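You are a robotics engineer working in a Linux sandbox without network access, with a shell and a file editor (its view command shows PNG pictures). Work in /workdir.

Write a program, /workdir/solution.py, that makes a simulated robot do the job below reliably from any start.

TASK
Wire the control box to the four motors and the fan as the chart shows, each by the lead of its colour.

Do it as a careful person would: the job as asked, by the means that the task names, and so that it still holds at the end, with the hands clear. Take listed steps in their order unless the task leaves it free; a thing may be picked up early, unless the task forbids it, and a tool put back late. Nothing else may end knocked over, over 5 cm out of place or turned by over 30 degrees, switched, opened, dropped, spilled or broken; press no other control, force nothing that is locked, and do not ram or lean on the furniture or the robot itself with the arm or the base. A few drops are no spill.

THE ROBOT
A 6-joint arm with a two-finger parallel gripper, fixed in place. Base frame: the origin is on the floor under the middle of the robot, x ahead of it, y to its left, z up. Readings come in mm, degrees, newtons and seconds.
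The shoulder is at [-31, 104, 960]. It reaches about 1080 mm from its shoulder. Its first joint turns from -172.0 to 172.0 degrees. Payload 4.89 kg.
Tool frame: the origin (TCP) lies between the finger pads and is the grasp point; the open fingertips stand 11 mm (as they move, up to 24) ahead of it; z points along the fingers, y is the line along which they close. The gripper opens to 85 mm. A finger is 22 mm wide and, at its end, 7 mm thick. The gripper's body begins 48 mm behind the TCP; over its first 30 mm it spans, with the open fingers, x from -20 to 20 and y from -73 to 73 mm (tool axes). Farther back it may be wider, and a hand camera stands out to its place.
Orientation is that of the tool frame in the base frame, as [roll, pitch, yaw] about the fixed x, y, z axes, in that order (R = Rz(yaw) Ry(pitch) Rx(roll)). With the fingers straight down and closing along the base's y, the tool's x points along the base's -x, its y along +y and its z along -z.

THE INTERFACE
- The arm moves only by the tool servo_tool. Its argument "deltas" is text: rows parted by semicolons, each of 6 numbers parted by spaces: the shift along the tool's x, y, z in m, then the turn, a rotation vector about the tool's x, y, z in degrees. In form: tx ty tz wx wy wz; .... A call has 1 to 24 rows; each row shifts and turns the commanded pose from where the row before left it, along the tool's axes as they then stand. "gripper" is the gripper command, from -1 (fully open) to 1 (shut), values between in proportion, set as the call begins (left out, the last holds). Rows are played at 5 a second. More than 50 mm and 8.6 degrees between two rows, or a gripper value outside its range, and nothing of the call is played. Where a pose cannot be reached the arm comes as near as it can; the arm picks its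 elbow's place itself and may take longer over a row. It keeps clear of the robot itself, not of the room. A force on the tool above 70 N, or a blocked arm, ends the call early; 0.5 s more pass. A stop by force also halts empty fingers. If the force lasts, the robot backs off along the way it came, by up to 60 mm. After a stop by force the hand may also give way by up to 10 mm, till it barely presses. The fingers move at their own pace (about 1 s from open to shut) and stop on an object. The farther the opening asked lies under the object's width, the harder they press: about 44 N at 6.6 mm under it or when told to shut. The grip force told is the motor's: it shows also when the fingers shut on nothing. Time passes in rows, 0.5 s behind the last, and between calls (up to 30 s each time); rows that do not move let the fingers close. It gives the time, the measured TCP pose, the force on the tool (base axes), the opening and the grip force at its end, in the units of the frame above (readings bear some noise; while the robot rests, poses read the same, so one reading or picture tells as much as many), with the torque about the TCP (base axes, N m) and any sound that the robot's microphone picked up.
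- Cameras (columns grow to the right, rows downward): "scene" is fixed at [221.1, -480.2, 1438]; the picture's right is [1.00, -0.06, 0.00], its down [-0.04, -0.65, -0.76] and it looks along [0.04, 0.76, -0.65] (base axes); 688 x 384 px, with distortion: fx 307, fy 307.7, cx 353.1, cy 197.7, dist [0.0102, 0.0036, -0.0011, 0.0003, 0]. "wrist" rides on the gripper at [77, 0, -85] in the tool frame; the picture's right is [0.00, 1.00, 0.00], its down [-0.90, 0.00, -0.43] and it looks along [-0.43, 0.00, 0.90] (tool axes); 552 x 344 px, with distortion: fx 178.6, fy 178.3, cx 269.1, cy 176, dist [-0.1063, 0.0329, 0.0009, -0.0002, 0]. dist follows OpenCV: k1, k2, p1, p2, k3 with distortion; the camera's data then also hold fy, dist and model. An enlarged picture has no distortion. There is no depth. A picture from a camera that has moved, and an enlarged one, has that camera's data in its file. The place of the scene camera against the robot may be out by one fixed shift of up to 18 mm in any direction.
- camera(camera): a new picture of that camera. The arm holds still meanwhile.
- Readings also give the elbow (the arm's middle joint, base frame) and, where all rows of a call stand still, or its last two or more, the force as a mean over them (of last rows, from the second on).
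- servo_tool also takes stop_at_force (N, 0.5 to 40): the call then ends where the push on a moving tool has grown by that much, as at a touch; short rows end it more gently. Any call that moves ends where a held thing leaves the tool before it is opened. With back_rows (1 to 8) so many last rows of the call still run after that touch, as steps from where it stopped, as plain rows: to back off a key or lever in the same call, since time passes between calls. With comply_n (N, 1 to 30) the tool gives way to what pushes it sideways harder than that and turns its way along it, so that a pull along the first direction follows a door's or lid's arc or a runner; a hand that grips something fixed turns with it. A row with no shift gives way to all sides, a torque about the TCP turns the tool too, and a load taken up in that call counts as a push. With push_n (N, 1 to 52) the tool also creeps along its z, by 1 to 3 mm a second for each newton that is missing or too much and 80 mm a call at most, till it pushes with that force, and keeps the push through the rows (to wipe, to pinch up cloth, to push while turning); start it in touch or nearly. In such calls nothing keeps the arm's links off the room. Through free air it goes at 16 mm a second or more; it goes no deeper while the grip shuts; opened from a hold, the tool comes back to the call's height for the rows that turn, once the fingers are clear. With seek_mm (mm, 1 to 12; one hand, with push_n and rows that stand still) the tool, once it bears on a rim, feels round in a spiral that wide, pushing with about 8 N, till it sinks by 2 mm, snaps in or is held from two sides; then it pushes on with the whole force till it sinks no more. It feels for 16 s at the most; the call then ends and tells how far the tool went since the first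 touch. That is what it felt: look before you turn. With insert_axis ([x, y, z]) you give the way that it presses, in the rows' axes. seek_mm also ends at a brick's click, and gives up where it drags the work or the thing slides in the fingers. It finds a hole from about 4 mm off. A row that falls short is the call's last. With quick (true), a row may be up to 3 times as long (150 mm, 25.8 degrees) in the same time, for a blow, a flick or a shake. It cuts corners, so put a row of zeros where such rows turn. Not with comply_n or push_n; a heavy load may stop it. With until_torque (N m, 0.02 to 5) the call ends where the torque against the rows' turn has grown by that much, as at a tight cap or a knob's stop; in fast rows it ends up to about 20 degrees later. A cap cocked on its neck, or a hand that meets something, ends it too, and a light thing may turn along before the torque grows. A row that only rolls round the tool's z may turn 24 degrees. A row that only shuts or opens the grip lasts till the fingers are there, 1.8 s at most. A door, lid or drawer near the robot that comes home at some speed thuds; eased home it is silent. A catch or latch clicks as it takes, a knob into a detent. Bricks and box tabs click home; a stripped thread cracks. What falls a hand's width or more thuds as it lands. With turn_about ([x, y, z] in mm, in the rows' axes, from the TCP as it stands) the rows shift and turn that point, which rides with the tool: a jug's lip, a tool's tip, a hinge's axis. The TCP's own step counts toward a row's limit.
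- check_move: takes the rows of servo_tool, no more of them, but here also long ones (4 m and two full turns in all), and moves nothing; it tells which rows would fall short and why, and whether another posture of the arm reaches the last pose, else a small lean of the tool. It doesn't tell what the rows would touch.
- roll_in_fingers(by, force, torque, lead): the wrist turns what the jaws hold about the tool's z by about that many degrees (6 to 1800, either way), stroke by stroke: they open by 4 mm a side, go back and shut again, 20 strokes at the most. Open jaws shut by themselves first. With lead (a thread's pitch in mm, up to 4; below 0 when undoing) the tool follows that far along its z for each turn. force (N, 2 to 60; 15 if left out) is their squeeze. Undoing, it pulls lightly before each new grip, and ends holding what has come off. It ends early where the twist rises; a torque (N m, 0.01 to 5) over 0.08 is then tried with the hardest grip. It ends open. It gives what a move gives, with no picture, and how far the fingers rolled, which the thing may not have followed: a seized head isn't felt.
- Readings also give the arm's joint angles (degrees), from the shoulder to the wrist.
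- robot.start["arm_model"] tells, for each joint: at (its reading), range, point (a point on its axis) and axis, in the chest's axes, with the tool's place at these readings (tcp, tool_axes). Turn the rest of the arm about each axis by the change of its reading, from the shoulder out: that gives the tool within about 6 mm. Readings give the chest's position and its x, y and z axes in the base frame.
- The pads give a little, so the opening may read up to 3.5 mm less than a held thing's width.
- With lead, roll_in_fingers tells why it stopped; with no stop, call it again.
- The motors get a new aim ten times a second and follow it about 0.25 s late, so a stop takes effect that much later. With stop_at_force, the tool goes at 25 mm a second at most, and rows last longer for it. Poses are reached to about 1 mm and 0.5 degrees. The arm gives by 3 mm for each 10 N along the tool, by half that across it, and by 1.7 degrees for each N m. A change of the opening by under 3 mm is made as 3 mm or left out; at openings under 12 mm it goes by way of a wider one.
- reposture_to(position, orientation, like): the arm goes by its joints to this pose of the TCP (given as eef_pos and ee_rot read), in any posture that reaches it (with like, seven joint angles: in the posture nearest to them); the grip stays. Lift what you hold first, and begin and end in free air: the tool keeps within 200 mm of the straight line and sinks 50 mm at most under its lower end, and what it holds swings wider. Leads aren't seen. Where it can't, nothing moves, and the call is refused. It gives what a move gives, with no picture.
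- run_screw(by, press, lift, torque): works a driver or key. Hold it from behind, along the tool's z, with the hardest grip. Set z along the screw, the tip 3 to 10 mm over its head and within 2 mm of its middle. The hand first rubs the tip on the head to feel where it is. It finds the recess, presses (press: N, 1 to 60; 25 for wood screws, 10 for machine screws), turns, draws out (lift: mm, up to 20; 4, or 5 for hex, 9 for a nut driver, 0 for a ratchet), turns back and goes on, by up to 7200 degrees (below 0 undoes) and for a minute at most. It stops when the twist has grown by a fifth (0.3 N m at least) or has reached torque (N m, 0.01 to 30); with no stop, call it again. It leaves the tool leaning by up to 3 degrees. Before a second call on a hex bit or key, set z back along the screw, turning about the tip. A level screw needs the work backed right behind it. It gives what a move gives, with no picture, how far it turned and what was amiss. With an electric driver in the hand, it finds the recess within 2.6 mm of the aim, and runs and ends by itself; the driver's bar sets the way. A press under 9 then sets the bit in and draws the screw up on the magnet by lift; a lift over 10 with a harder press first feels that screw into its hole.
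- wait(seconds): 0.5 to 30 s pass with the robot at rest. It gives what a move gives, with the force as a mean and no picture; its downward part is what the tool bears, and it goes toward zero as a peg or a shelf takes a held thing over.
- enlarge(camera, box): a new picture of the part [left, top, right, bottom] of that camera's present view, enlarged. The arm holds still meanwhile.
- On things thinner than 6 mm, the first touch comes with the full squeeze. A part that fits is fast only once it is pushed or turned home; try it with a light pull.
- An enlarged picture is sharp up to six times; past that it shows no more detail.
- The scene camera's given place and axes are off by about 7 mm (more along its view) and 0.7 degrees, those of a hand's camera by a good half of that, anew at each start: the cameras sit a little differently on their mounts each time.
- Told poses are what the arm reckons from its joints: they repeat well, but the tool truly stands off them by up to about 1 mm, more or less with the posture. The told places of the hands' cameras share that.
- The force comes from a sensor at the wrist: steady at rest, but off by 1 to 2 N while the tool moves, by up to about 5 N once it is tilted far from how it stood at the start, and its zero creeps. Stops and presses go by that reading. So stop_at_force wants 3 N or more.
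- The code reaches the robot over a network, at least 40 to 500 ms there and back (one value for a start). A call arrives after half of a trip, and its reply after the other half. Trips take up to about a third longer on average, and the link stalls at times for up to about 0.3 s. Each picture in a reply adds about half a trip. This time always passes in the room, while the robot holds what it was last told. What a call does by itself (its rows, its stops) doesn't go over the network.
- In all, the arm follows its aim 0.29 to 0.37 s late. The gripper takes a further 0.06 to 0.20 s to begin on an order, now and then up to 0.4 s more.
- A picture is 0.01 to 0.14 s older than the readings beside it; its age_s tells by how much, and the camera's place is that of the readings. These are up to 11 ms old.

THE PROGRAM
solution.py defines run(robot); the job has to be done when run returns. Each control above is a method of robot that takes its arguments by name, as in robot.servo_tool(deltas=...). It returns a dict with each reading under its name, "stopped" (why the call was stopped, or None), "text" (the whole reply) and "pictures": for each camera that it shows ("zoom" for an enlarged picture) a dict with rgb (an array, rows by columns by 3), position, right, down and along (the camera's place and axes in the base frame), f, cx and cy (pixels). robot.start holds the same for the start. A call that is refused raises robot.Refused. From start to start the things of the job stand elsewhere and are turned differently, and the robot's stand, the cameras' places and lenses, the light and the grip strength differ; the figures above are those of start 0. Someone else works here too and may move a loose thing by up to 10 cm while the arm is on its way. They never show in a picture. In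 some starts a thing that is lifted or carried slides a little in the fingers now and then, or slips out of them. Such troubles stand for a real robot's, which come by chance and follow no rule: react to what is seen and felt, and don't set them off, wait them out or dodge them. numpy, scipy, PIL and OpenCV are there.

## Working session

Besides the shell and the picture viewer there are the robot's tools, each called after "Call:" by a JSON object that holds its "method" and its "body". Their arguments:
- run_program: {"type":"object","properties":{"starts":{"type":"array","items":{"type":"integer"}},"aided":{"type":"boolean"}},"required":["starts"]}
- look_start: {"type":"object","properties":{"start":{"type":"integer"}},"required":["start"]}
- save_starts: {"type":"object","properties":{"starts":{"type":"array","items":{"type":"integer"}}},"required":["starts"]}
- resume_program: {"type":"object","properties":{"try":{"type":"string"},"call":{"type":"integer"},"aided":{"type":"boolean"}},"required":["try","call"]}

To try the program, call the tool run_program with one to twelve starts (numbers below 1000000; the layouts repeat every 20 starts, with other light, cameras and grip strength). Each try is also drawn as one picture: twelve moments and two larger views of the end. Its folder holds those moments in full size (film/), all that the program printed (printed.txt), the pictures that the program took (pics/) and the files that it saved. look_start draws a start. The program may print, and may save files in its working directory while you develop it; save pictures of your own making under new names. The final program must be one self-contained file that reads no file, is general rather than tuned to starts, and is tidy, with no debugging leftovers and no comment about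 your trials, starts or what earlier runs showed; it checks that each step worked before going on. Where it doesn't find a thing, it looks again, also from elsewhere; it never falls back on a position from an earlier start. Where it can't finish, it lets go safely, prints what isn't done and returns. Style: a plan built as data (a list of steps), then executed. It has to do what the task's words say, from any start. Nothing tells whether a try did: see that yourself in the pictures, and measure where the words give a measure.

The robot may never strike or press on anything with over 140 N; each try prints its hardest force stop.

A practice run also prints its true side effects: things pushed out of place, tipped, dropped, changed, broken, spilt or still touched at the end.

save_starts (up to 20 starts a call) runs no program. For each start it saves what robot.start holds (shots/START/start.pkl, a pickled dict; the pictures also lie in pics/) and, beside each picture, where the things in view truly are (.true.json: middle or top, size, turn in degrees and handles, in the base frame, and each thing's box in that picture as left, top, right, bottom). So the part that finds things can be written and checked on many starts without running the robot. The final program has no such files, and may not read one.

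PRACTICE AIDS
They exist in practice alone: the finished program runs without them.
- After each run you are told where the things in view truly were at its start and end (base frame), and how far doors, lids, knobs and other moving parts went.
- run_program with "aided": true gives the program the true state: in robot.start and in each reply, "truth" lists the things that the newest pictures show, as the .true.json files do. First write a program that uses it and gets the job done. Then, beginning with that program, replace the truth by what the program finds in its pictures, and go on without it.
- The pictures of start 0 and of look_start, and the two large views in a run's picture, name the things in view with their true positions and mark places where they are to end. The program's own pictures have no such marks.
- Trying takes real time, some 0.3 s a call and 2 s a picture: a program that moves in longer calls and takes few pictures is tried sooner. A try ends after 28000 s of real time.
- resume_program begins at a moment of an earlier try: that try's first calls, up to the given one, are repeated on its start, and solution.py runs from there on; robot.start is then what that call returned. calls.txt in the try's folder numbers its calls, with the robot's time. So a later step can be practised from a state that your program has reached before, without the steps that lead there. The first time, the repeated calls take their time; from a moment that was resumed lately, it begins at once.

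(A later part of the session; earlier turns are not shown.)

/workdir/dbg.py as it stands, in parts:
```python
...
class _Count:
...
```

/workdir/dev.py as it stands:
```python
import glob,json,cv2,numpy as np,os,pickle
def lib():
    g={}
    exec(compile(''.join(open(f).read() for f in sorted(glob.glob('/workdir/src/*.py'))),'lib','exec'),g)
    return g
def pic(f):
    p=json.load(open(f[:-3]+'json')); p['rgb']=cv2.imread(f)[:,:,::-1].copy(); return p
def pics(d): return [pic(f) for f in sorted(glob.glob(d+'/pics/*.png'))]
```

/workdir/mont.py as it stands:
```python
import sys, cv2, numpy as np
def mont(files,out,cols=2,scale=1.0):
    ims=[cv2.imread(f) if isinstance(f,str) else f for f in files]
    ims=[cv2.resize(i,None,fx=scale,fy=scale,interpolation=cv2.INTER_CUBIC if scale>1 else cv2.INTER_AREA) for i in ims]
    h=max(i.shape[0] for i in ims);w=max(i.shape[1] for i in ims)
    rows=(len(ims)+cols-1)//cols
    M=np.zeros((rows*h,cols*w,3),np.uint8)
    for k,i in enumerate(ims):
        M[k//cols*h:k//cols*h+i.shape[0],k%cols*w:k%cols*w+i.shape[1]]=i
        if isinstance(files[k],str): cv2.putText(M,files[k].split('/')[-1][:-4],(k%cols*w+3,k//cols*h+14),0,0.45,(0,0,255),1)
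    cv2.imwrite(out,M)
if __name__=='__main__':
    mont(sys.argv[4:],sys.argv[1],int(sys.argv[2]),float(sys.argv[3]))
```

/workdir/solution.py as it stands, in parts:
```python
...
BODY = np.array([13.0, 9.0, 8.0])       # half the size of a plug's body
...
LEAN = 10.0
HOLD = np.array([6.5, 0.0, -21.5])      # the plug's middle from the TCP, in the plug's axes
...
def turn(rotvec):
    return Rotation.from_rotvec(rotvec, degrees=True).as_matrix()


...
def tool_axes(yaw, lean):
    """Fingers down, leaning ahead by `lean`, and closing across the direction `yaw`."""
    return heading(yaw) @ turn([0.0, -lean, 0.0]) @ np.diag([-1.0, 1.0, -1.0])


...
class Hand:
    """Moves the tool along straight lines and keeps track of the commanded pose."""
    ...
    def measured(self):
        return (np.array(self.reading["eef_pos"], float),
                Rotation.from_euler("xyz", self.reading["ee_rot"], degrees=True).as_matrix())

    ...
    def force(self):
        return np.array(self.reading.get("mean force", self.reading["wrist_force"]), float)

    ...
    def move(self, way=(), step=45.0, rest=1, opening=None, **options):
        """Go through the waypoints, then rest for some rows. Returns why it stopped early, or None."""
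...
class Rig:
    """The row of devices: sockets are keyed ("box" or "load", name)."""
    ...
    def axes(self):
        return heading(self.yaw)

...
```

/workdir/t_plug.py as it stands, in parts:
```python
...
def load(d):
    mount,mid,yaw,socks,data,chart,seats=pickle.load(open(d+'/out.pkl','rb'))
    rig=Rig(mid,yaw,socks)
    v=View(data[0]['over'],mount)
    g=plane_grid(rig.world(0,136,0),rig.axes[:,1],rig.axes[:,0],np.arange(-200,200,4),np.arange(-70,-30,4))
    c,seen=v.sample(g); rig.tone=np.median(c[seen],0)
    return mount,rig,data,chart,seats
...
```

```bash
cd /workdir && cat src/30_chart.py src/40_plugs.py src/50_room.py
```

```text
# ---------------------------------------------------------------- the chart

def chart_lines(view, rig):
    """The left and right ends of the chart's four bright lines, on an upright plane behind the devices."""
    grid = plane_grid(rig.world(240, 0, 0), -rig.axes[:, 1], -UP, np.arange(-450.0, 450.0), np.arange(-300.0, 0.0))
    colours, seen = view.sample(grid)
    lines = []
    for pure in np.moveaxis(purity(colours / rig.tone), -1, 0):
        patches, _ = ndimage.label((pure > 0.2) & seen, np.ones((3, 3)))
        found = [(across.stop - across.start, k + 1) for k, (down, across) in enumerate(ndimage.find_objects(patches))
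                 if across.stop - across.start > max(80, 3.5 * (down.stop - down.start))]
        if not found:
            return None
        rows, columns = np.nonzero(patches == max(found)[1])
        slope = np.polyfit(columns, rows, 1)
        lines.append([grid[int(round(np.polyval(slope, end))), end] for end in (columns.min(), columns.max())])
    return np.array(lines)


def chart_rows(view, rig, lines):
    """For each of COLOURS, how much the labels at the two ends of its line look like each of NAMES."""
    heights = lines[:, :, 2].mean(1)
    rows = np.round((heights.max() - heights) / np.diff(np.sort(heights)).min())
    if rows.max() >= len(COLOURS):
        return None
    on_chart = np.array([(end, row) for row in rows for end in (0.0, 1.0)])
    to_picture, _ = cv2.findHomography(on_chart, view.project(lines).reshape(-1, 2))

    def patch(row, start, stop, half_height):
        across, down = np.arange(start, stop, 1 / 400), row + np.arange(-half_height, half_height, 1 / 105)
        at = np.stack(np.meshgrid(across, down), -1)
        return pick(view.rgb, cv2.perspectiveTransform(at, to_picture)).mean(-1)

    def line_darkness(row):
        return np.min(np.ptp(patch(row, 0.15, 0.85, 0.2), axis=0))

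    def label(row, start, stop):
        ink = light_ink(patch(row, start, stop, 0.42))
        parts, _ = ndimage.label(ink > 0.5)
        rim = np.r_[parts[0], parts[-1], parts[:, 0], parts[:, -1]]
        letters = (np.bincount(parts.ravel())[parts] > 80) & (parts > 0) & ~np.isin(parts, rim)
        return likeness(ink * ndimage.binary_dilation(letters, iterations=2))

    black = max((row for row in np.arange(rows.max() - len(COLOURS) + 1, len(COLOURS)) if row not in rows),
                key=line_darkness)
    return np.array([[label(row, -0.52, -0.01), label(row, 1.0, 1.72)] for row in [*rows, black]])


def read_chart(hand, rig):
    """For each colour of lead, the socket on the box and the socket of the load that it joins."""
    scores, left = [], 0.0
    stations = ((-200, 0, 380, 42), (-150, 0, 400, 35), (-200, 120, 380, 42), (-200, -120, 380, 42))
    for back, side, height, lean in stations:
        hand.put_camera(rig.world(back, left + side, height), rig.yaw, lean, rest=2)
        lines = chart_lines(hand.look_at(rig.world(240, left, 140), 330), rig)
        if lines is None:
            continue
        left = rig.local(lines)[..., 1].mean()
        view = hand.look_at(lines.mean((0, 1)), 170)
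        lines = chart_lines(view, rig)
        rows = None if lines is None else chart_rows(view, rig, lines)
        scores += [] if rows is None else [rows]
        if len(scores) >= 2:
            try:
                on_box, on_load = (name_each(end) for end in np.moveaxis(np.max(scores, axis=0), 1, 0))
            except Trouble:
                continue
            return {colour: [("box", a), ("load", b)] for colour, a, b in zip(COLOURS, on_box, on_load)}
    raise Trouble("the chart can't be read")


# ---------------------------------------------------------------- seeing the leads

class Sight:
    """A view of the bench with a map for each of COLOURS, above 0 where a lead of that colour shows."""

    def __init__(self, view, rig):
        self.view = view
        self.light = cv2.GaussianBlur((view.rgb / rig.tone).astype(np.float32), (0, 0), 0.7)
        pure = purity(self.light)
        red, blue = self.light[..., 0], self.light[..., 2]
        ground = ndimage.grey_closing(red, size=int(45 * view.focal[0] / (view.position[2] - rig.bench)))
        shade = (red - np.clip(1.5 * (blue - red), 0, 0.12 * ground)) / (ground + 1e-3)
        black = np.minimum(0.46 - shade, 2 * (0.22 - pure.max(-1)))
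        self.maps = dict(zip(COLOURS, [*np.moveaxis(pure - 0.2, -1, 0), black]))

    def cover(self, colour, points):
        """From 0 to 1: how surely the picture shows this colour at the points."""
        values, seen = self.view.sample(points, self.maps[colour])
        return np.clip(0.5 + values / 0.12, 0, 1) * seen

    def others(self, colour, among=COLOURS):
        """The pixels in which other leads may hide one of this colour."""
        shown = np.max([self.maps[other] for other in among if other != colour], axis=0) > 0
        return ndimage.binary_dilation(shown, iterations=2)

    def unhidden(self, colour):
        """The view and its map of a colour, with gaps where a brightly coloured lead hides the bench."""
        return self.view, np.where(self.others(colour, COLOURS[:-1]), np.nan, self.maps[colour])


@dataclass
class Plug:
    centre: np.ndarray
    axes: np.ndarray

    @property
    def yaw(self):
        return yaw_of(self.axes[:, 0])

    def local(self, points):
        return (points - self.centre) @ self.axes

    def moved(self, by):
        """Shifted along and turned about its own axes."""
        return Plug(self.centre + self.axes @ by[:3], self.axes @ turn(by[3:]))

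    def hides(self, eye, points):
        """Whether the lines of sight from `eye` through the points meet the body."""
        start = self.local(eye)
        way = self.local(points) - start + 1e-6
        near, far = (-BODY - 1 - start) / way, (BODY + 1 - start) / way
        return np.minimum(near, far).max(-1) < np.maximum(near, far).min(-1)

    def corners(self):
        return self.centre + np.array(list(itertools.product((-1, 1), repeat=3))) * (BODY - ROUNDING) @ self.axes.T


def spot_plugs(sights, rig, colour, seated):
    """Places on the bench where a patch of this colour has about a plug's size, the likeliest first."""
    step, spots = 2.0, []
    left, ahead = np.arange(-700, 700, step), np.arange(-330, 60, step)
    grid = plane_grid(rig.world(0, 0, BODY[2]), rig.axes[:, 1], rig.axes[:, 0], left, ahead)
    open_bench = (ahead[:, None] < -10) | rig.beside(left, 8.0)
    for sight in sights:
        cover = sight.cover(colour, grid)
        near, round_about = (ndimage.gaussian_filter(cover, size / step) for size in (6.0, 25.0))
        score = near - 2 * np.maximum(round_about - 0.3, 0)
        peaks = (score == ndimage.maximum_filter(score, 11)) & (score > 0.45) & open_bench
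        peaks &= sight.view.shows(sight.view.project(grid), margin=12)
        spots += [(value, place) for value, place in zip(score[peaks], grid[peaks])
                  if not any(plug.hides(sight.view.position, place) for plug in seated)]
    places = []
    for _, place in sorted(spots, key=lambda spot: -spot[0]):
        if all(np.linalg.norm(place - other) > 16 for other in places):
            places.append(place)
    return places


def rough_plug(sights, colour, spot, radius):
    """The plug round a spot, from the ground plan that the pictures allow at its foot, middle and top, with a score."""
    span = np.arange(-radius - 26.0, radius + 27.0)
    grid = plane_grid(spot, np.array([1.0, 0, 0]), np.array([0, 1.0, 0]), span, span)
    levels = grid + np.array([-5.0, 0.0, 6.0])[:, None, None, None] * UP
    covers = np.vstack([sight.cover(colour, levels) for sight in sights])
    hidden = np.vstack([sight.view.sample(levels, sight.others(colour))[0] for sight in sights])
    telling = np.maximum(covers, 1 - hidden).sum(0)
    plan = np.clip(4 * covers.sum(0) / np.maximum(telling, 3.0) - 3, 0, 1).astype(np.float32)
    offsets = (grid - spot)[radius + 6:-radius - 6, radius + 6:-radius - 6]
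    close = np.linalg.norm(grid - spot, axis=-1) < radius
    best = (0.0, spot, 0.0)
    for yaw in np.arange(0.0, 180.0, 4.0):
        outside = (np.abs(offsets @ heading(yaw)) - BODY)[..., :2].max(-1)
        body, ring = np.clip(0.5 - outside, 0, 1), (outside > 0.5) & (outside < 4)
        score = cv2.filter2D(plan, -1, (body / body.sum() - 0.5 * ring / ring.sum()).astype(np.float32)) * close
        if score.max() > best[0]:
            best = (score.max(), grid[np.unravel_index(np.argmax(score), score.shape)], yaw)
    score, centre, yaw = best
    return Plug(centre, heading(yaw)), score


def tip_shine(sights, plug):
    """How light the pictures are where this plug's metal tip would be."""
    end = plane_grid(plug.centre + 2 * UP, *plug.axes.T[:2], BODY[0] + np.arange(2.0, TIP), np.arange(-2.0, 3.0))
    return sum(sight.view.sample(end, sight.light.min(-1))[0].mean() for sight in sights)


def outline_marks(view, image, plug, reach, flanks):
    """Where `image` falls off most steeply across the plug's outline, within `reach` of it.

    The long edges count only with `flanks`.
    Each mark is: the corners that the edge joins, the share of the way, outward normal, pixel, weight.
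    """
    corners = view.project(plug.corners())
    scale = view.focal[0] / np.linalg.norm(plug.centre - view.position)
    ring = cv2.convexHull(corners.astype(np.float32), returnPoints=False).ravel()
    steps = np.arange(-reach * scale - 2, reach * scale + 2, 0.5)
    marks = []
    for a, b in zip(ring, np.roll(ring, -1)):
        if a ^ b == 4 and not flanks:
            continue
        edge = corners[b] - corners[a]
        normal = unit(np.array([edge[1], -edge[0]]))
        normal *= np.sign(normal @ (corners[a] - corners.mean(0)))
        for share in np.linspace(0, 1, int(np.linalg.norm(edge) / scale / 1.5) + 2)[1:-1]:
            line = corners[a] + share * edge + (steps + ROUNDING * scale)[:, None] * normal
            fall = -ndimage.gaussian_filter1d(pick(image, line), 2.0, order=1, mode="nearest")
            k = int(np.argmax(fall[2:-2])) + 2
            if fall[k] > 0.012 and fall[k] >= fall[k - 1:k + 2].max() and view.shows(line[k]):
                pixel = line[k] + normal * (0.5 * peak_offset(*fall[k - 1:k + 2]) - ROUNDING * scale)
                marks.append((a, b, share, normal / scale, pixel, min(fall[k] / 0.03, 1.0)))
    return marks


def fit_plug(maps, guess, leeway, reaches=(3.0, 2.0, 1.2), flanks=True):
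    """Fit a plug to its outline in (view, image) pairs; also gives how many marks of each picture agree."""
    change, agreeing = np.zeros(6), 0.0
    for reach in reaches:
        marks = [(view, outline_marks(view, image, guess.moved(change), reach, flanks)) for view, image in maps]
        marks = [(view, [np.array(column) for column in zip(*found)]) for view, found in marks if found]
        if not marks:
            return guess, 0.0

        def misses(x):
            corners, parts = guess.moved(x).corners(), [x / np.array(leeway)]
            for view, (a, b, share, normal, pixel, weight) in marks:
                at = view.project(corners)
                parts.append(weight * ((at[a] + share[:, None] * (at[b] - at[a]) - pixel) * normal).sum(-1))
            return np.concatenate(parts)

        fit = least_squares(misses, change, loss="cauchy", f_scale=reach / 3)
        change, agreeing = fit.x, np.sum(np.abs(fit.fun[6:]) < 0.6) / len(maps)
    return guess.moved(change), agreeing


def find_plug(sights, rig, colour, spot):
    """The loose plug near a spot, on the bench or on top of cables, or None."""
    guesses = [rough_plug(sights, colour, spot + rise * UP, 14 + rise) for rise in range(0, 41, 8)]
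    for rough, score in sorted(guesses, key=lambda guess: -guess[1]):
        if score < 0.45 or any(np.linalg.norm(rough.centre - rig.seat(key).centre) < 18 for key in rig.sockets):
            continue
        plug, agreeing = fit_plug([sight.unhidden(colour) for sight in sights], rough, (9, 9, 4, 8, 8, 30))
        note("   rough", rig.local(rough.centre), round(score, 2), rig.local(plug.centre), round(agreeing))
        if agreeing < 22:
            continue
        plug = max(plug, plug.moved(np.r_[np.zeros(5), 180.0]), key=lambda end: tip_shine(sights, end))
        lift = np.clip(plug.centre[2] - rig.bench - BODY[2], 0, BODY[0])
        if lift < 1.2:
            return Plug(np.r_[plug.centre[:2], rig.bench + BODY[2]], heading(plug.yaw))
        pitch = -np.degrees(np.arcsin(np.clip(plug.axes[2, 0], -lift / BODY[0], lift / BODY[0])))
        return Plug(plug.centre, heading(plug.yaw) @ turn([0.0, pitch, 0.0]))
    return None


def plug_in_fingers(sight, colour, guess):
    """Where the picture shows the held plug, or None, and how much of its top is covered by another lead."""
    if colour == "black":
        image = -0.3 * np.log(sight.light.mean(-1) + 0.03)
        other = purity(sight.light).max(-1) > 0.22
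    else:
        image = sight.maps[colour]
        other = image < -0.1
    image = 1.5 * cv2.GaussianBlur(image.astype(np.float32), (0, 0), 1.0)
    image[sight.others(colour, COLOURS[:-1])] = np.nan
    near, far = (fit_plug([(sight.view, image)], guess, (30, 3, 30, 0.1, 0.1, 0.1), (reach, 2.0, 0.8), flanks=False)
                 for reach in (2.0, 5.0))
    plug, agreeing = far if far[1] > near[1] + 2 else near
    top = plane_grid(plug.centre + BODY[2] * plug.axes[:, 2], *plug.axes.T[:2], np.arange(-10, 11), np.arange(-6, 7))
    return plug if agreeing >= 9 else None, sight.view.sample(top, other)[0].mean()


def socket_aside(view, rig, socket):
    """How far to the left of its known place the picture shows a socket's upright sides."""
    columns = np.arange(-15, 15.1, 1 / FACE_SCALE)
    colours, _ = view.sample(plane_grid(socket + UP, rig.axes[:, 1], UP, columns, np.arange(-28, 29) / FACE_SCALE))
    light = np.log(colours.mean(-1) + 20.0)
    score = np.min([cv2.filter2D(light, -1, side)[28] for side in rim_sides()[:2]], axis=0) * (np.abs(columns) < 3)
    return columns[np.argmax(score)] if score.max() > 0.08 else 0.0


# ---------------------------------------------------------------- room for the fingers

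@dataclass
class Grasp:
    """The fingers placed as for a plug that lies at `frame`."""
    frame: Plug
    opening: float = PLUG_OPENING

    @property
    def pose(self):
        return self.frame.centre - self.frame.axes @ HOLD, self.frame.axes @ tool_axes(0.0, LEAN)

    def possible(self, rig):
        """Whether the wrist turns that far, and fingers, knuckles, body and camera stay off the devices."""
        side = self.opening / 2
        outline = np.array([(11, side + 8, 24), (11, side + 15, 12), (20, side + 13, -20), (14, side + 31, -27),
                            (14, 64, -63), (38, 42, -85)], float)
        camera = [(105, 30, -70), (105, -30, -70)]
        points = np.vstack([outline * (x, y, 1) for x in (-1, 0, 1) for y in (-1, -0.5, 0, 0.5, 1)] + [camera])
        position, axes = self.pose
        ahead, left, height = rig.local(position + points @ axes.T).T
        loads = rig.local([place for (side, _), place in rig.sockets.items() if side == "load"])[:, 1]
        at_motor = (height < 128) & (np.abs(left[:, None] - loads).min(1) < 45)
        limit = np.select([height < 72, at_motor], [-1.5, 8.0], np.inf)
        return abs(wrap(self.frame.yaw - rig.yaw)) < 115 and bool(np.all((ahead < limit) | rig.beside(left, 6.0)))


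@dataclass
class Clutter:
    """Points round a plug that lie on raised cables, and on other plugs."""
    cables: np.ndarray
    plugs: np.ndarray

    @staticmethod
    def count(points, frame, back, front, side):
        ahead, left, _ = ((points - frame.centre) @ heading(frame.yaw)).T
        return np.count_nonzero((ahead > -back) & (ahead < front) & (np.abs(left) < side))

    def between_fingers(self, grasp):
        return self.count(self.cables, grasp.frame, 18, 10, grasp.opening / 2 - 1)

    def at_fingers(self, grasp, margin=0.0):
        """What lies under the fingers or between them."""
        side = grasp.opening / 2 + margin
        return (self.count(self.cables, grasp.frame, 18 + margin, 10 + margin, side + 7.5)
                + 3 * self.count(self.plugs, grasp.frame, 15 + margin, 10 + margin, side + 15))

    def at_plug(self, plug, margin=0.0):
        """What would hinder taking a plug and lifting it."""
        length = BODY[0] + TIP + margin
        return self.at_fingers(Grasp(plug), margin) + self.count(self.cables, plug, length, length, BODY[1] + margin)

    def in_path(self, plug):
        """What the body of a plug would run into."""
        low = self.cables[self.cables[:, 2] < plug.centre[2] + BODY[2]]
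        return sum(weight * self.count(points, plug, BODY[0] + 1, BODY[0] + TIP, BODY[1] + 1)
                   for weight, points in ((1, low), (3, self.plugs)))


def against_bench(rig, eye, points):
    """Whether the points show against the bench from `eye`, and not against the dark devices."""
    eye, points = rig.local(eye), rig.local(points)
    return eye[0] + (points[:, 0] - eye[0]) * eye[2] / (eye[2] - points[:, 2]) < -4


def clutter_round(sights, rig, colour, plug, seated):
    """The clutter round a plug: where all pictures show the same colour of lead, and the seated plugs."""
    span, heights = np.arange(-84.0, 85.0, 2.0), np.arange(4.0, 66.0, 2.0)
    level = plane_grid(np.r_[plug.centre[:2], rig.bench], np.array([1.0, 0, 0]), np.array([0, 1.0, 0]), span, span)
    points = level + heights[:, None, None, None] * UP
    local = plug.local(points)
    body = (np.abs(local) < BODY + (TIP + 1, 2.5, 2.0)).all(-1)
    along, aside, above = np.moveaxis(local, -1, 0)
    tail = (along < 0) & (np.abs(aside) < 7 + np.maximum(-20 - along, 0) / 4) & (above < 9)
    solid = np.zeros(points.shape[:-1], bool)
    for other in COLOURS:
        shown = np.min([sight.cover(other, points) for sight in sights], axis=0) > 0.8
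        if other == colour:
            shown &= ~body & ~(tail & (along > -70))
            shown[shown] = np.sum([plug.hides(s.view.position, points[shown]) for s in sights], axis=0) < 2
        if other == "black":
            shown &= ~body & ~(tail & (along > -28))
            shown[shown] = np.all([against_bench(rig, s.view.position, points[shown]) for s in sights], axis=0)
        solid |= shown
    standing = [plane_grid(other.centre, *other.axes.T[:2], np.arange(-21, 14, 2), np.arange(-16, 17, 2))
                for other in seated]
    raised = heights >= plug.centre[2] - rig.bench + 1
    return Clutter(points[raised][solid[raised]],
                   np.vstack([level[solid[heights <= 12].all(0)], np.reshape(standing, (-1, 3))]))


def towing_grasp(rig, plug, clutter, tried):
    """The freest grasp on a plug, or else on the cable right behind it, away from those tried before.

    A cable may pass between fingers that shut on the body, as long as they don't land on it.
    """
    on_body = [(0.0, 0.0, PLUG_OPENING), (25.0, 0.0, 39.0), (-25.0, 0.0, 39.0)]
    on_body += [(0.0, side * wider / 2, PLUG_OPENING + wider) for wider in (8.0, 16.0) for side in (-1, 1)]
    on_cable = [(0.0, 0.0, 14.0), (30.0, 0.0, 24.0), (-30.0, 0.0, 24.0), (55.0, 0.0, 44.0), (-55.0, 0.0, 44.0)]
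    costs = []
    for along, flip in itertools.product((0.0, 8.0, -8.0, 16.0, -16.0, -32.0, -42.0), (0.0, 180.0)):
        by_cable = along < -20
        for twist, aside, opening in on_cable if by_cable else on_body:
            centre = plug.centre + plug.axes @ [along, aside, 0]
            if by_cable:
                centre[2] = rig.bench + BODY[2] - 2.5
            grasp = Grasp(Plug(centre, heading(plug.yaw + twist + flip)), opening)
            if grasp.possible(rig):
                cost = clutter.at_fingers(grasp) + (1.0 if by_cable else -0.75) * clutter.between_fingers(grasp)
                cost += 15 * by_cable + (abs(along) + abs(twist) + abs(aside)) / 4
                costs.append((cost + 60 * sum(np.linalg.norm(centre - place) < 7 for place in tried), grasp))
    if not costs:
        raise Trouble("the plug lies out of the fingers' reach")
    return min(costs, key=lambda option: option[0])[1]


def towing_goal(rig, plug, grasp, clutter):
    """Where to take the grasp so that the plug lies in the open; a cable between the fingers isn't dragged far."""
    def towed(shift, spin):
        moved, frame = (Plug(plug.centre + shift + heading(spin) @ (at.centre - plug.centre), heading(spin) @ at.axes)
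                        for at in (plug, grasp.frame))
        return moved, Grasp(frame, grasp.opening)

    costs = []
    straighten = np.clip(wrap(rig.yaw - plug.yaw), -60, 60)
    aside = 30 if clutter.between_fingers(grasp) > 8 else 50
    for ahead, left, spin in itertools.product(range(-60, 41, 10), range(-aside, aside + 1, 10), (0.0, straighten)):
        shift, distance = rig.axes @ [ahead, left, 0], np.hypot(ahead, left)
        way = [towed(share * shift, share * spin) for share in (0.33, 0.67, 1.0)]
        end, goal = way[-1]
        if distance < 20 or not -250 < rig.local(end.centre)[0] < -45 or not all(g.possible(rig) for _, g in way):
            continue
        cost = clutter.at_plug(end) + 0.3 * clutter.at_plug(end, 8.0) + 300 * (not Grasp(end).possible(rig))
        cost += sum(clutter.in_path(p) + 0.15 * clutter.at_fingers(g) for p, g in way)
        costs.append((cost + 0.3 * distance + 0.3 * max(ahead, 0) + 0.1 * abs(spin), goal))
    if not costs:
        raise Trouble("no room to move the plug to")
    return min(costs, key=lambda option: option[0])[1]
```

```bash
cd /workdir && ls runs | tail -20 && cat ev.py && cat stress.py dbg.py && grep -n -E "push|seat |in fingers|aim|lead into|DROP|drop" runs/022_start109*/log.txt | cut -c1-220 | head -150
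```

```text
018_start35
019_start36
019_start37
019_start38
019_start39
019_start40
019_start46
019_start48
019_start55
020_start100
020_start106
020_start113
020_start118
021_start100
022_start102
022_start107
022_start108
022_start109
022_start111
022_start115
import sys,glob,re
for d in sorted(sum([glob.glob(f'runs/{a}*') for a in sys.argv[1:]],[])):
    L=open(d+'/log.txt').read().splitlines(); print('==',d,L[-1].split(']')[0][1:])
    step=''
    for l in L:
        m=re.match(r'\[\d+,\d+\] (\w+) lead into the \w+ socket of the (\w)',l)
        if m: step=m.group(1)[:3]+m.group(2)
        bad=re.search(r'tow \[|towed [^N]|TROUBLE|FAILED|stopped|caught|thud|survey|INJECTED|spot .* None|carried [^N]',l)
        bad=bad or (' push ' in l and '*' not in l) or (' aim ' in l and re.search(r'aim \[[^\]]*[1-9]',l))
        m=re.search(r'seat .*\[\s*(-?[\d.]+)\s+(-?[\d.]+).*\] ([\d.]+)',l)
        if m and (float(m.group(1))<-0.6 or abs(float(m.group(2)))>1.0 or float(m.group(3))<35): bad=True
        if bad: print('  ',step,re.sub(r'\s+',' ',l)[:150])

_carry=Wiring.carry; _rng=np.random.default_rng(); _seen=set()
def _drop(s,position,axes):
    key=round(position[1]/22)
    if not any(abs(position[1]-k)<15 for k in _seen):
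        _seen.add(position[1])
        if _rng.random()<0.6:
            h=s.hand; above=position+s.rig.axes@[-8,0,26]; lifted=np.r_[h.position[:2],above[2]]; f=_rng.random()
            clear=s.rig.before(lifted,60); R=Rotation.from_matrix(h.axes.T@axes).as_rotvec(degrees=True)
            h.move([(lifted,h.axes),(clear,h.axes),(clear+f*(above-clear),h.axes@turn(f*R))],step=22,stop_at_force=GENTLE)
            h.move(rest=4,opening=24); h.move(rest=3,opening=0); note('  INJECTED drop',s.rig.local(h.position),h.width)
            raise Trouble('injected')
    _carry(s,position,axes)
Wiring.carry=_drop


_log=open('log.txt','w')
np.set_printoptions(precision=1,suppress=True,linewidth=250)
_state={'calls':0,'pics':0}
def note(*w):
    print(f"[{_state['calls']},{_state['pics']}]",*w,file=_log,flush=True)
    if any(k in str(w[0]) for k in ('FAILED','survey')): print(*w)
class _Count:
    def __init__(s,r): s._r=r; s.start=r.start; s.Refused=r.Refused
    def __getattr__(s,k):
        f=getattr(s._r,k)
        def g(**kw):
            _state['calls']+=1; r=f(**kw); _state['pics']+=len(r.get('pictures') or {})
            if 'thud' in r.get('text',''): note('  HEARD thud')
            return r
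        return g
_run=run
def run(robot):
    _run(_Count(robot))
_W=Wiring.__init__
def _init(s,hand,rig,chart):
    import pickle
    _W(s,hand,rig,chart); pickle.dump((hand.mount,rig.middle,rig.yaw,rig.sockets,rig.tone),open('rig.pkl','wb'))
Wiring.__init__=_init
6:[38,20] blue lead into the Z socket of the box
12:[56,28]   in fingers [ 0.6  0.4 -0.4] 0.0 17.8
14:[59,29]   in fingers [ 0.4  0.3 -0. ] 0.0 17.8
15:[60,29]   aim [-0. -0.  0.] -0.3 [0.4 0.6 0.5]
16:[64,29]   push -6.3/9 -4.0/15 0.0/11* 0.1/21 [0.1 0.4 0.4]
17:[70,30]   seat blue lead into the Z socket of the box [0.2 0.4 0. ] 54.0
18:[70,30] blue lead into the Z socket of the load
24:[88,38]   in fingers [ 0.3  0.5 -0.4] 0.0 17.8
25:[91,38]   INJECTED drop [-82.  -90.6  83.4] 0.0
32:[112,46]   in fingers [ 0.1  0.5 -0.1] 0.0 17.8
34:[115,47]   in fingers [-0.1  0.1 -0.1] 0.0 17.8
35:[116,47]   aim [-0. -0. -0.] 0.2 [ 0.4  0.  -0.2]
36:[120,47]   push -5.9/8 -3.8/13 0.5/10* 0.6/18 [ 0.6 -0.2  0.7]
37:[126,48]   seat blue lead into the Z socket of the load [1.8 0.5 0. ] 46.0
40:[132,51] green lead into the Y socket of the load
46:[150,59]   in fingers [ 1.9  0.3 -1.6] 0.0 17.8
48:[153,60]   in fingers [ 1.1  0.4 -0.9] 0.0 17.8
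49:[154,60]   aim [-0.  0.  0.] -0.4 [-0.1  0.2  0.1]
50:[159,60]   push -6.6/7 -4.5/16 -1.3/18 0.5/18* 0.6/25 [0.6 0.5 0.2]
51:[165,61]   seat green lead into the Y socket of the load [0.8 0.4 0. ] 52.0
52:[165,61] green lead into the Y socket of the box
58:[183,69]   in fingers [ 2.5  0.5 -1.5] 0.0 17.8
59:[186,69]   INJECTED drop [-72.1 122.   83.9] 0.0
66:[207,77]   in fingers [ 1.5  0.1 -1.6] 0.0 17.8
68:[210,78]   in fingers [ 0.6  0.1 -1. ] 0.0 17.8
69:[211,78]   aim [-0. -0.  0.] -0.1 [ 0.1  0.1 -0. ]
70:[216,78]   push -7.2/10 -4.8/16 -0.4/15* 0.2/17 0.3/29 [ 0.3 -0.2  0.6]
71:[222,79]   seat green lead into the Y socket of the box [0.6 0.3 0. ] 53.0
74:[228,82] yellow lead into the FEED socket of the load
80:[246,90]   in fingers [ 1.   0.3 -0.7] 0.0 17.8
82:[249,90]   INJECTED drop [ -51.7 -221.5   83.5] 0.0
89:[270,98]   in fingers [ 1.1  0.2 -1.4] 0.0 17.8
91:[273,99]   in fingers [ 0.5  0.2 -0.7] 0.0 17.8
92:[274,99]   aim [-0. -0.  0.] 0.0 [-0.2 -0.2  0.1]
93:[279,99]   push -5.9/7 -3.3/14 -3.1/21 0.7/16* 0.7/28 [ 0.7 -0.5  0.2]
94:[285,100]   seat yellow lead into the FEED socket of the load [1.4 0.2 0. ] 47.0
95:[285,100] yellow lead into the FEED socket of the box
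107:[323,114]   in fingers [ 1.1  0.2 -1.2] 0.0 17.8
108:[326,114]   INJECTED drop [ -64.2 -102.2   83.5] 0.0
115:[347,122]   in fingers [ 2.2  0.4 -2.5] 0.0 17.8
117:[350,123]   in fingers [ 2.1  0.2 -2. ] 0.0 17.8
118:[351,123]   aim [-0. -0.  0.] 0.0 [0.6 0.5 0.4]
119:[357,123]   push -6.3/8 -3.8/17 -3.3/23 -2.4/29 -2.2/38 -1.9/44 [-1.9 -0.1  1.3]
120:[363,124]   seat yellow lead into the FEED socket of the box [-2.3  0.3  0. ] 50.0
121:[371,124]   push -2.1/7 -1.9/17 -1.5/25 -1.0/33 [-1.   0.1  0.7]
122:[377,125]   seat yellow lead into the FEED socket of the box [-1.7  0.7  0. ] 50.0
123:[386,125]   push -1.5/6 -1.2/16 -1.0/22 -0.7/30 -0.3/40 [-0.3  0.3  0.5]
124:[392,126]   seat yellow lead into the FEED socket of the box [-0.6  0.5 -0. ] 50.0
127:[398,129] red lead into the X socket of the box
133:[416,137]   in fingers [ 1.3  0.1 -1. ] 0.0 17.8
134:[419,137]   INJECTED drop [-58.3 258.4  83.2] 0.0
141:[440,145]   in fingers [ 0.9  0.1 -1.3] 0.0 17.8
143:[443,146]   in fingers [-0.   0.2 -0.3] 0.0 17.8
144:[444,146]   aim [-0.  0.  0.] -0.2 [0.4 0.5 0.2]
145:[448,146]   push -6.3/9 -3.8/15 0.2/13* 0.3/22 [ 0.3 -0.1  0.1]
146:[454,147]   seat red lead into the X socket of the box [0.3 0.2 0. ] 54.0
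147:[454,147] red lead into the X socket of the load
153:[472,155]   in fingers [ 0.6  0.  -1. ] 0.0 17.8
154:[475,155]   INJECTED drop [-50.3 326.   83.6] 0.0
167:[516,169]   in fingers [ 1.1  0.1 -1.6] 0.0 17.8
169:[519,170]   in fingers [ 0.3  0.3 -1. ] 0.0 17.8
170:[522,170]   aim [-0.  0.  0.] -0.3 [-0.4  0.6  0.1]
171:[527,170]   push -7.5/10 -4.7/17 -0.8/17* -0.1/20 -0.0/29 [-0.  -0.1  0.1]
172:[533,171]   seat red lead into the X socket of the load [1.4 0.2 0. ] 52.0
175:[539,174] black lead into the FAN socket of the box
181:[557,182]   in fingers [ 1.6  0.5 -2.5] 0.0 17.8
183:[560,183]   in fingers [ 1.7  0.1 -1.9] 0.0 17.8
184:[563,183]   aim [ 0. -0.  0.] -0.1 [ 0.2 -0.3 -0.2]
185:[567,183]   push -6.3/10 -4.0/16 0.3/16* 0.5/21 [ 0.5 -0.4  0.5]
186:[573,184]   seat black lead into the FAN socket of the box [ 4.   0.2 -0. ] 50.0
187:[573,184] black lead into the FAN socket of the load
193:[591,192]   in fingers [ 1.8  0.5 -1.7] 0.0 17.8
194:[594,192]   INJECTED drop [ -92.  -294.8   83.7] 0.0
201:[615,200]   in fingers [ 3.7  0.2 -3.3] 0.0 17.8
203:[618,201]   in fingers [ 2.9 -0.  -2.5] 0.0 17.8
204:[619,201]   aim [-0. -0.  0.] 0.3 [-0.  -0.4  0.3]
205:[624,201]   push -5.4/6 -4.0/14 -2.7/21 -2.5/27 -1.9/36 [-1.9 -0.6  1.4]
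206:[630,202]   seat black lead into the FAN socket of the load [-2.   1.2  0. ] 50.0
207:[640,202]   push -2.0/6 -1.8/16 0.8/19 0.9/27 1.6/32* 2.0/37 [ 2.  -0.4  0.4]
208:[646,203]   seat black lead into the FAN socket of the load [0.1 0.1 0. ] 45.0
209:[648,204]   seat red lead into the X socket of the box [0.2 0.5 0. ] 54.0
210:[650,205]   seat red lead into the X socket of the load [1.5 0.2 0. ] 50.0
211:[652,206]   seat green lead into the Y socket of the box [0.5 0.3 0. ] 54.0
212:[654,207]   seat green lead into the Y socket of the load [1.  0.3 0. ] 54.0
213:[656,208]   seat blue lead into the Z socket of the box [0.1 0.3 0. ] 54.0
214:[658,209]   seat blue lead into the Z socket of the load [1.7 0.5 0. ] 47.0
215:[660,210]   seat yellow lead into the FEED socket of the box [-1.1 -0.7  0. ] 50.0
216:[669,210]   push -0.9/3 -0.7/14 1.0/17* 1.0/25 [ 1.  -0.1  0.4]
217:[675,211]   seat yellow lead into the FEED socket of the box [0.8 0.2 0. ] 51.0
218:[677,212]   seat yellow lead into the FEED socket of the load [0.7 0.1 0. ] 54.0
219:[679,213]   seat black lead into the FAN socket of the box [0.1 0.  0. ] 51.0
220:[681,214]   seat black lead into the FAN socket of the load [0.3 0.3 0. ] 45.0
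```

```bash
cd /workdir && ls runs/022_start109 && sed -n '350,392p;618,645p;660,672p' runs/022_start109/calls.txt | cut -c1-260; cat rl.py | head -50
```

```text
calls.txt
film
film.png
log.txt
pics
printed.txt
rig.pkl
solution.py
350 685.3 s enlarge
351 687.3 s servo_tool
352 689.5 s servo_tool
353 691.4 s servo_tool
354 693.0 s servo_tool
355 694.7 s servo_tool
356 696.4 s servo_tool
357 698.1 s servo_tool
358 700.1 s servo_tool
359 701.8 s servo_tool
360 705.4 s servo_tool
361 706.9 s servo_tool
362 708.8 s servo_tool
363 709.2 s enlarge
364 711.6 s servo_tool
365 715.7 s servo_tool
366 719.4 s servo_tool
367 721.4 s servo_tool
368 723.1 s servo_tool
369 724.8 s servo_tool
370 726.4 s servo_tool
371 728.1 s servo_tool
372 730.8 s servo_tool
373 733.3 s servo_tool
374 737.0 s servo_tool
375 738.5 s servo_tool
376 740.3 s servo_tool
377 740.8 s enlarge
378 742.5 s servo_tool
379 746.6 s servo_tool
380 750.3 s servo_tool
381 752.4 s servo_tool
382 754.0 s servo_tool
383 755.7 s servo_tool
384 757.4 s servo_tool
385 759.0 s servo_tool
386 760.7 s servo_tool
387 763.7 s servo_tool
388 766.5 s servo_tool
389 770.1 s servo_tool
390 771.6 s servo_tool
391 773.4 s servo_tool
392 773.9 s enlarge
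618 1248.9 s enlarge
619 1250.9 s servo_tool
620 1253.2 s servo_tool
621 1255.0 s servo_tool
622 1256.9 s servo_tool
623 1258.6 s servo_tool
624 1260.2 s servo_tool
625 1262.3 s servo_tool
626 1264.0 s servo_tool
627 1267.6 s servo_tool
628 1269.1 s servo_tool
629 1270.9 s servo_tool
630 1271.3 s enlarge
631 1273.1 s servo_tool
632 1277.2 s servo_tool
633 1280.8 s servo_tool
634 1283.1 s servo_tool
635 1284.7 s servo_tool
636 1286.4 s servo_tool
637 1288.1 s servo_tool
638 1289.7 s servo_tool
639 1291.4 s servo_tool
640 1293.0 s servo_tool
641 1296.0 s servo_tool
642 1298.7 s servo_tool
643 1302.4 s servo_tool
644 1303.8 s servo_tool
645 1305.7 s servo_tool
660 1328.8 s enlarge
661 1330.6 s servo_tool
662 1334.7 s servo_tool
663 1336.4 s servo_tool
664 1340.0 s servo_tool
665 1342.1 s servo_tool
666 1343.7 s servo_tool
667 1345.4 s servo_tool
668 1347.1 s servo_tool
669 1348.8 s servo_tool
670 1350.7 s servo_tool
671 1352.6 s servo_tool
672 1356.2 s servo_tool
from dev import *
from mont import mont
import time,sys,re
G=lib(); globals().update(G)
np.set_printoptions(precision=1,suppress=True,linewidth=200)
class Run:
    def __init__(s,d):
        s.d='runs/'+d
        s.P=sorted([f for f in glob.glob(s.d+'/pics/*.png') if 'scene' not in f],key=lambda f:int(f.split('/')[-1].split('_')[0]))
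        s.mount,mid,yaw,socks,tone=pickle.load(open(s.d+'/rig.pkl','rb'))
        s.rig=Rig(mid,yaw,socks,tone)
        s.log=open(s.d+'/log.txt').read().splitlines()
    def view(s,k): return View(pic(s.P[k]),s.mount)
    def sight(s,k): return Sight(s.view(k),s.rig)
    def spots(s):
        col=None
        for l in s.log:
            m=re.match(r'\[\d+,\d+\] (\w+) lead into',l)
            if m: col=m.group(1)
            m=re.match(r'\[\d+,(\d+)\]   spot \[([^\]]*)\] (.*)',l)
            if m: yield int(m.group(1)),col,s.rig.world(*map(float,m.group(2).split())),m.group(3)
```

```bash
cd /workdir && cat mkres.py build.py; sed -n '95,124p' runs/022_start109/log.txt | cut -c1-200
```

```text
# usage: mkres.py RUN done-list(e.g. grel greb) ; builds solution.py that goes on from a resumed state
import sys,pickle,glob,numpy as np
d=sys.argv[1]; done=sys.argv[2:]
mount,mid,yaw,socks,tone=pickle.load(open(f'runs/{d}/rig.pkl','rb'))
src=''.join(open(f).read() for f in sorted(glob.glob('src/*.py')))+open('dbg.py').read()
src+=f'''
def run(robot):
    robot=_Count(robot); A=np.array
    robot.start={{**robot.start,'pictures':robot.camera(camera='wrist')['pictures']}}
    hand=Hand(robot); hand.mount=A({mount.tolist()})
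    rig=Rig(A({mid.tolist()}),{yaw},{{k:A(v) for k,v in { {k:v.tolist() for k,v in socks.items()} }.items()}},A({tone.tolist()}))
    chart={{c:[('box',n),('load',n)] for c,n in zip(COLOURS,('X','Y','Z','FEED','FAN'))}}
    w=Wiring(hand,rig,chart)
    w.done={{Step(c,k) for c in chart for k in chart[c] if c[:3]+k[0][0] in {done}}}
    print(execute(w)); w.sweep()
'''
open('solution.py','w').write(src)
import glob,re,ast
src=''.join(open(f).read() for f in sorted(glob.glob('src/*.py')))
src=src.replace('def note(*words):\n    pass\n\n\n','')
src=''.join(l for l in src.splitlines(True) if not re.match(r'\s*note\(',l) and '# DEBUG' not in l)
ast.parse(src); open('final.py','w').write(src)
for n,l in enumerate(src.splitlines(),1):
    if len(l)>120: print(n,l)
[285,100] yellow lead into the FEED socket of the box
[297,106]    rough [ -44. -139.    8.] 0.96 [ -43.3 -138.7    8.2] 37
[297,106]   spot [ -40. -140.    8.] (array([ -43.3, -138.7,    8. ]), -5, 0)
[297,106]   clutter 350 True
[297,106]   tow [-8. -0.  0.] 0 25.0 62 62 by [-50.  -30.7   0. ] 5
[301,106]   tow width 17.8
[302,106]   towed None [1.2 0.7 0.2]
[317,112]    rough [ -85. -162.    8.] 0.95 [ -85.5 -162.     8.1] 43
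[317,112]   spot [ -86. -162.    8.] (array([ -85.5, -162. ,    8. ]), 9, 0)
[317,112]   clutter 0 True
[320,113]   hover [ 0.4 -0.2 -0. ] 0.0 47.0
[322,113]   width 17.8
[323,114]   in fingers [ 1.1  0.2 -1.2] 0.0 17.8
[326,114]   INJECTED drop [ -64.2 -102.2   83.5] 0.0
[326,114]   TROUBLE injected
[341,120]    rough [-49. -99.   8.] 0.94 [-49.3 -98.5   9. ] 45
[341,120]   spot [ -48. -100.    8.] (array([-49.3, -98.5,   8. ]), 16, 0)
[341,120]   clutter 0 True
[344,121]   hover [ 0.5  0.1 -0. ] 1.7 47.0
[346,121]   width 17.8
[347,122]   in fingers [ 2.2  0.4 -2.5] 0.0 17.8
[349,122]   carried None [ 0.2 -0.2  0.5] 17.8
[350,123]   in fingers [ 2.1  0.2 -2. ] 0.0 17.8
[351,123]   aim [-0. -0.  0.] 0.0 [0.6 0.5 0.4]
[357,123]   push -6.3/8 -3.8/17 -3.3/23 -2.4/29 -2.2/38 -1.9/44 [-1.9 -0.1  1.3]
[363,124]   seat yellow lead into the FEED socket of the box [-2.3  0.3  0. ] 50.0
[371,124]   push -2.1/7 -1.9/17 -1.5/25 -1.0/33 [-1.   0.1  0.7]
[377,125]   seat yellow lead into the FEED socket of the box [-1.7  0.7  0. ] 50.0
[386,125]   push -1.5/6 -1.2/16 -1.0/22 -0.7/30 -0.3/40 [-0.3  0.3  0.5]
[392,126]   seat yellow lead into the FEED socket of the box [-0.6  0.5 -0. ] 50.0
```

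```bash
cd /workdir && cat > mkjam.py <<'EOF'
import sys,pickle,glob,numpy as np
d=sys.argv[1]
mount,mid,yaw,socks,tone=pickle.load(open(f'runs/{d}/rig.pkl','rb'))
src=''.join(open(f).read() for f in sorted(glob.glob('src/*.py')))+open('dbg.py').read()
src+=f'''
def run(robot):
    robot=_Count(robot); A=np.array
    robot.start={{**robot.start,'pictures':robot.camera(camera='wrist')['pictures']}}
    hand=Hand(robot); hand.mount=A({mount.tolist()})
    rig=Rig(A({mid.tolist()}),{yaw},{{k:A(v) for k,v in { {k:v.tolist() for k,v in socks.items()} }.items()}},A({tone.tolist()}))
    exp(hand,rig)
'''+open('exp3.py').read()
open('solution.py','w').write(src)
EOF
cat > exp3.py <<'EOF'

def exp(hand,rig):
    np.set_printoptions(precision=2,suppress=True,linewidth=200)
    ahead=rig.axes[:,0]; axes=tool_axes(rig.yaw,LEAN)
    home=hand.position+15*ahead-np.array([0.5,0.3,0.3])
    def rep(tag):
        p,a=hand.measured()
        print(tag,(p-home)@rig.axes,'rot',Rotation.from_matrix(a@axes.T).as_rotvec(degrees=True)@rig.axes,'F',hand.force@rig.axes,'T',np.array(hand.reading['wrist_torque'])@rig.axes,hand.width,hand.heard)
    hand.move(rest=3); rep('zero')
    for aim in (-4,0,3,5.5,8):
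        hand.move([(home+aim*ahead,axes)],step=3,rest=2); rep(f'aim {aim}')
    tip=home+rig.axes@(HOLD+[BODY[0],0,0])
    for pitch in (-2,-4,-6,0,3,0):
        R=rig.axes@turn([0,pitch,0])@rig.axes.T
        hand.move([(tip+R@(home-tip)+8*ahead,R@axes)],step=3,rest=2); rep(f'pitch {pitch}')
EOF
python mkjam.py 022_start109
```

```text
(no output)
```

Call:
{"method": "resume_program", "body": {"try": "022_start109", "call": 351, "aided": true}}

```text
start 109: the program ran to its end; ended at 709 s after 13 calls; force stops 0; side effects: rig yellow plug a is still touched; picture: runs/023_start109/film.png
truly, at the start (base frame, mm): red lead middle [758.0, 292.0, 743.0]; red plug middle [860.0, 348.0, 748.0], turned -80.0 degrees; red plug middle [873.0, 273.0, 748.0], turned -80.0 degrees; green lead middle [707.0, 173.0, 743.0]; green plug middle [822.0, 188.0, 748.0], turned -102.0 degrees; green plug middle [806.0, 114.0, 748.0], turned -102.0 degrees; blue lead middle [734.0, 14.0, 743.0]; blue plug middle [849.0, -4.0, 748.0], turned -118.0 degrees; blue plug middle [813.0, -71.0, 748.0], turned -118.0 degrees; yellow lead middle [754.0, -173.0, 743.0]; yellow plug middle [866.0, -144.0, 748.0], turned -95.0 degrees; yellow plug middle [860.0, -219.0, 748.0], turned -95.0 degrees; black lead middle [724.0, -315.0, 743.0]; black plug middle [838.0, -333.0, 748.0], turned -118.0 degrees; black plug middle [802.0, -400.0, 748.0], turned -118.0 degrees
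truly, at the end (base frame, mm): red lead middle [758.0, 292.0, 743.0]; red plug middle [860.0, 348.0, 748.0], turned -80.0 degrees; red plug middle [873.0, 273.0, 748.0], turned -80.0 degrees; green lead middle [789.0, 169.0, 757.0]; green plug middle [897.0, 215.0, 776.0], turned -90.0 degrees; green plug middle [897.0, 118.0, 776.0], turned -90.0 degrees; blue lead middle [794.0, -60.0, 757.0]; blue plug middle [897.0, 30.0, 776.0], turned -89.0 degrees; blue plug middle [897.0, -150.0, 776.0], turned -90.0 degrees; yellow lead middle [794.0, -147.0, 758.0]; yellow plug middle [897.0, -58.0, 777.0], turned -90.0 degrees; yellow plug middle [897.0, -235.0, 776.0], turned -90.0 degrees; black lead middle [724.0, -315.0, 743.0]; black plug middle [838.0, -333.0, 748.0], turned -118.0 degrees; black plug middle [802.0, -400.0, 748.0], turned -118.0 degrees; wiring chart middle [1161.0, -16.0, 873.0], turned -90.0 degrees
zero [-14.5   0.3   0.4] rot [-0.1  -0.1   0.09] F [ 0.06 -0.23  0.44] T [-0.03  0.04  0.02] 17.8 
aim -4 [-5.7 -0.7  0.7] rot [-0.    0.2   0.21] F [-6.39  0.3   4.75] T [-0.02  0.19  0.06] 17.8 
aim 0 [-4.1 -0.6  1. ] rot [-0.    0.7   0.11] F [-15.68  -0.36   4.98] T [-0.    0.38  0.01] 17.8 
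aim 3 [-3.4 -0.7  0.9] rot [0.1  1.   0.12] F [-22.06   0.03   6.38] T [0.07 0.38 0.01] 17.8 
aim 5.5 [-2.4 -0.8  1.1] rot [0.1  1.2  0.12] F [-27.6    0.64   7.09] T [-0.09  0.43  0.08] 17.8 
aim 8 [-2.1 -0.7  1.3] rot [0.1  1.7  0.02] F [-37.62  -0.13   9.16] T [ 0.1   0.6  -0.04] 17.8 
pitch -2 [-1.3 -0.6  0. ] rot [ 0.1  -0.6  -0.08] F [-30.51  -0.89   5.61] T [0.19 0.47 0.03] 17.8 
pitch -4 [-0.1 -0.7 -1.3] rot [ 0.09 -3.   -0.17] F [-23.59   0.66   5.03] T [-0.    0.38  0.05] 17.8 heard: snap
pitch -6 [-0.6 -0.7 -1.9] rot [ 0.19 -4.9  -0.15] F [-23.6   -0.01   4.98] T [-0.04  0.37  0.05] 17.8 
pitch 0 [ 1.2 -0.8 -0.4] rot [ 0.2   0.4  -0.16] F [-27.07   0.47   3.84] T [ 0.09 -0.01  0.03] 17.8 
pitch 3 [ 2.3 -0.7 -0.3] rot [ 0.3   3.3  -0.05] F [-26.04   0.83   3.17] T [0.08 0.06 0.03] 17.8 
pitch 0 [ 1.7 -0.4 -1.2] rot [ 0.1   1.1  -0.08] F [-22.95   0.22   2.62] T [-0.04  0.34  0.02] 17.8
```

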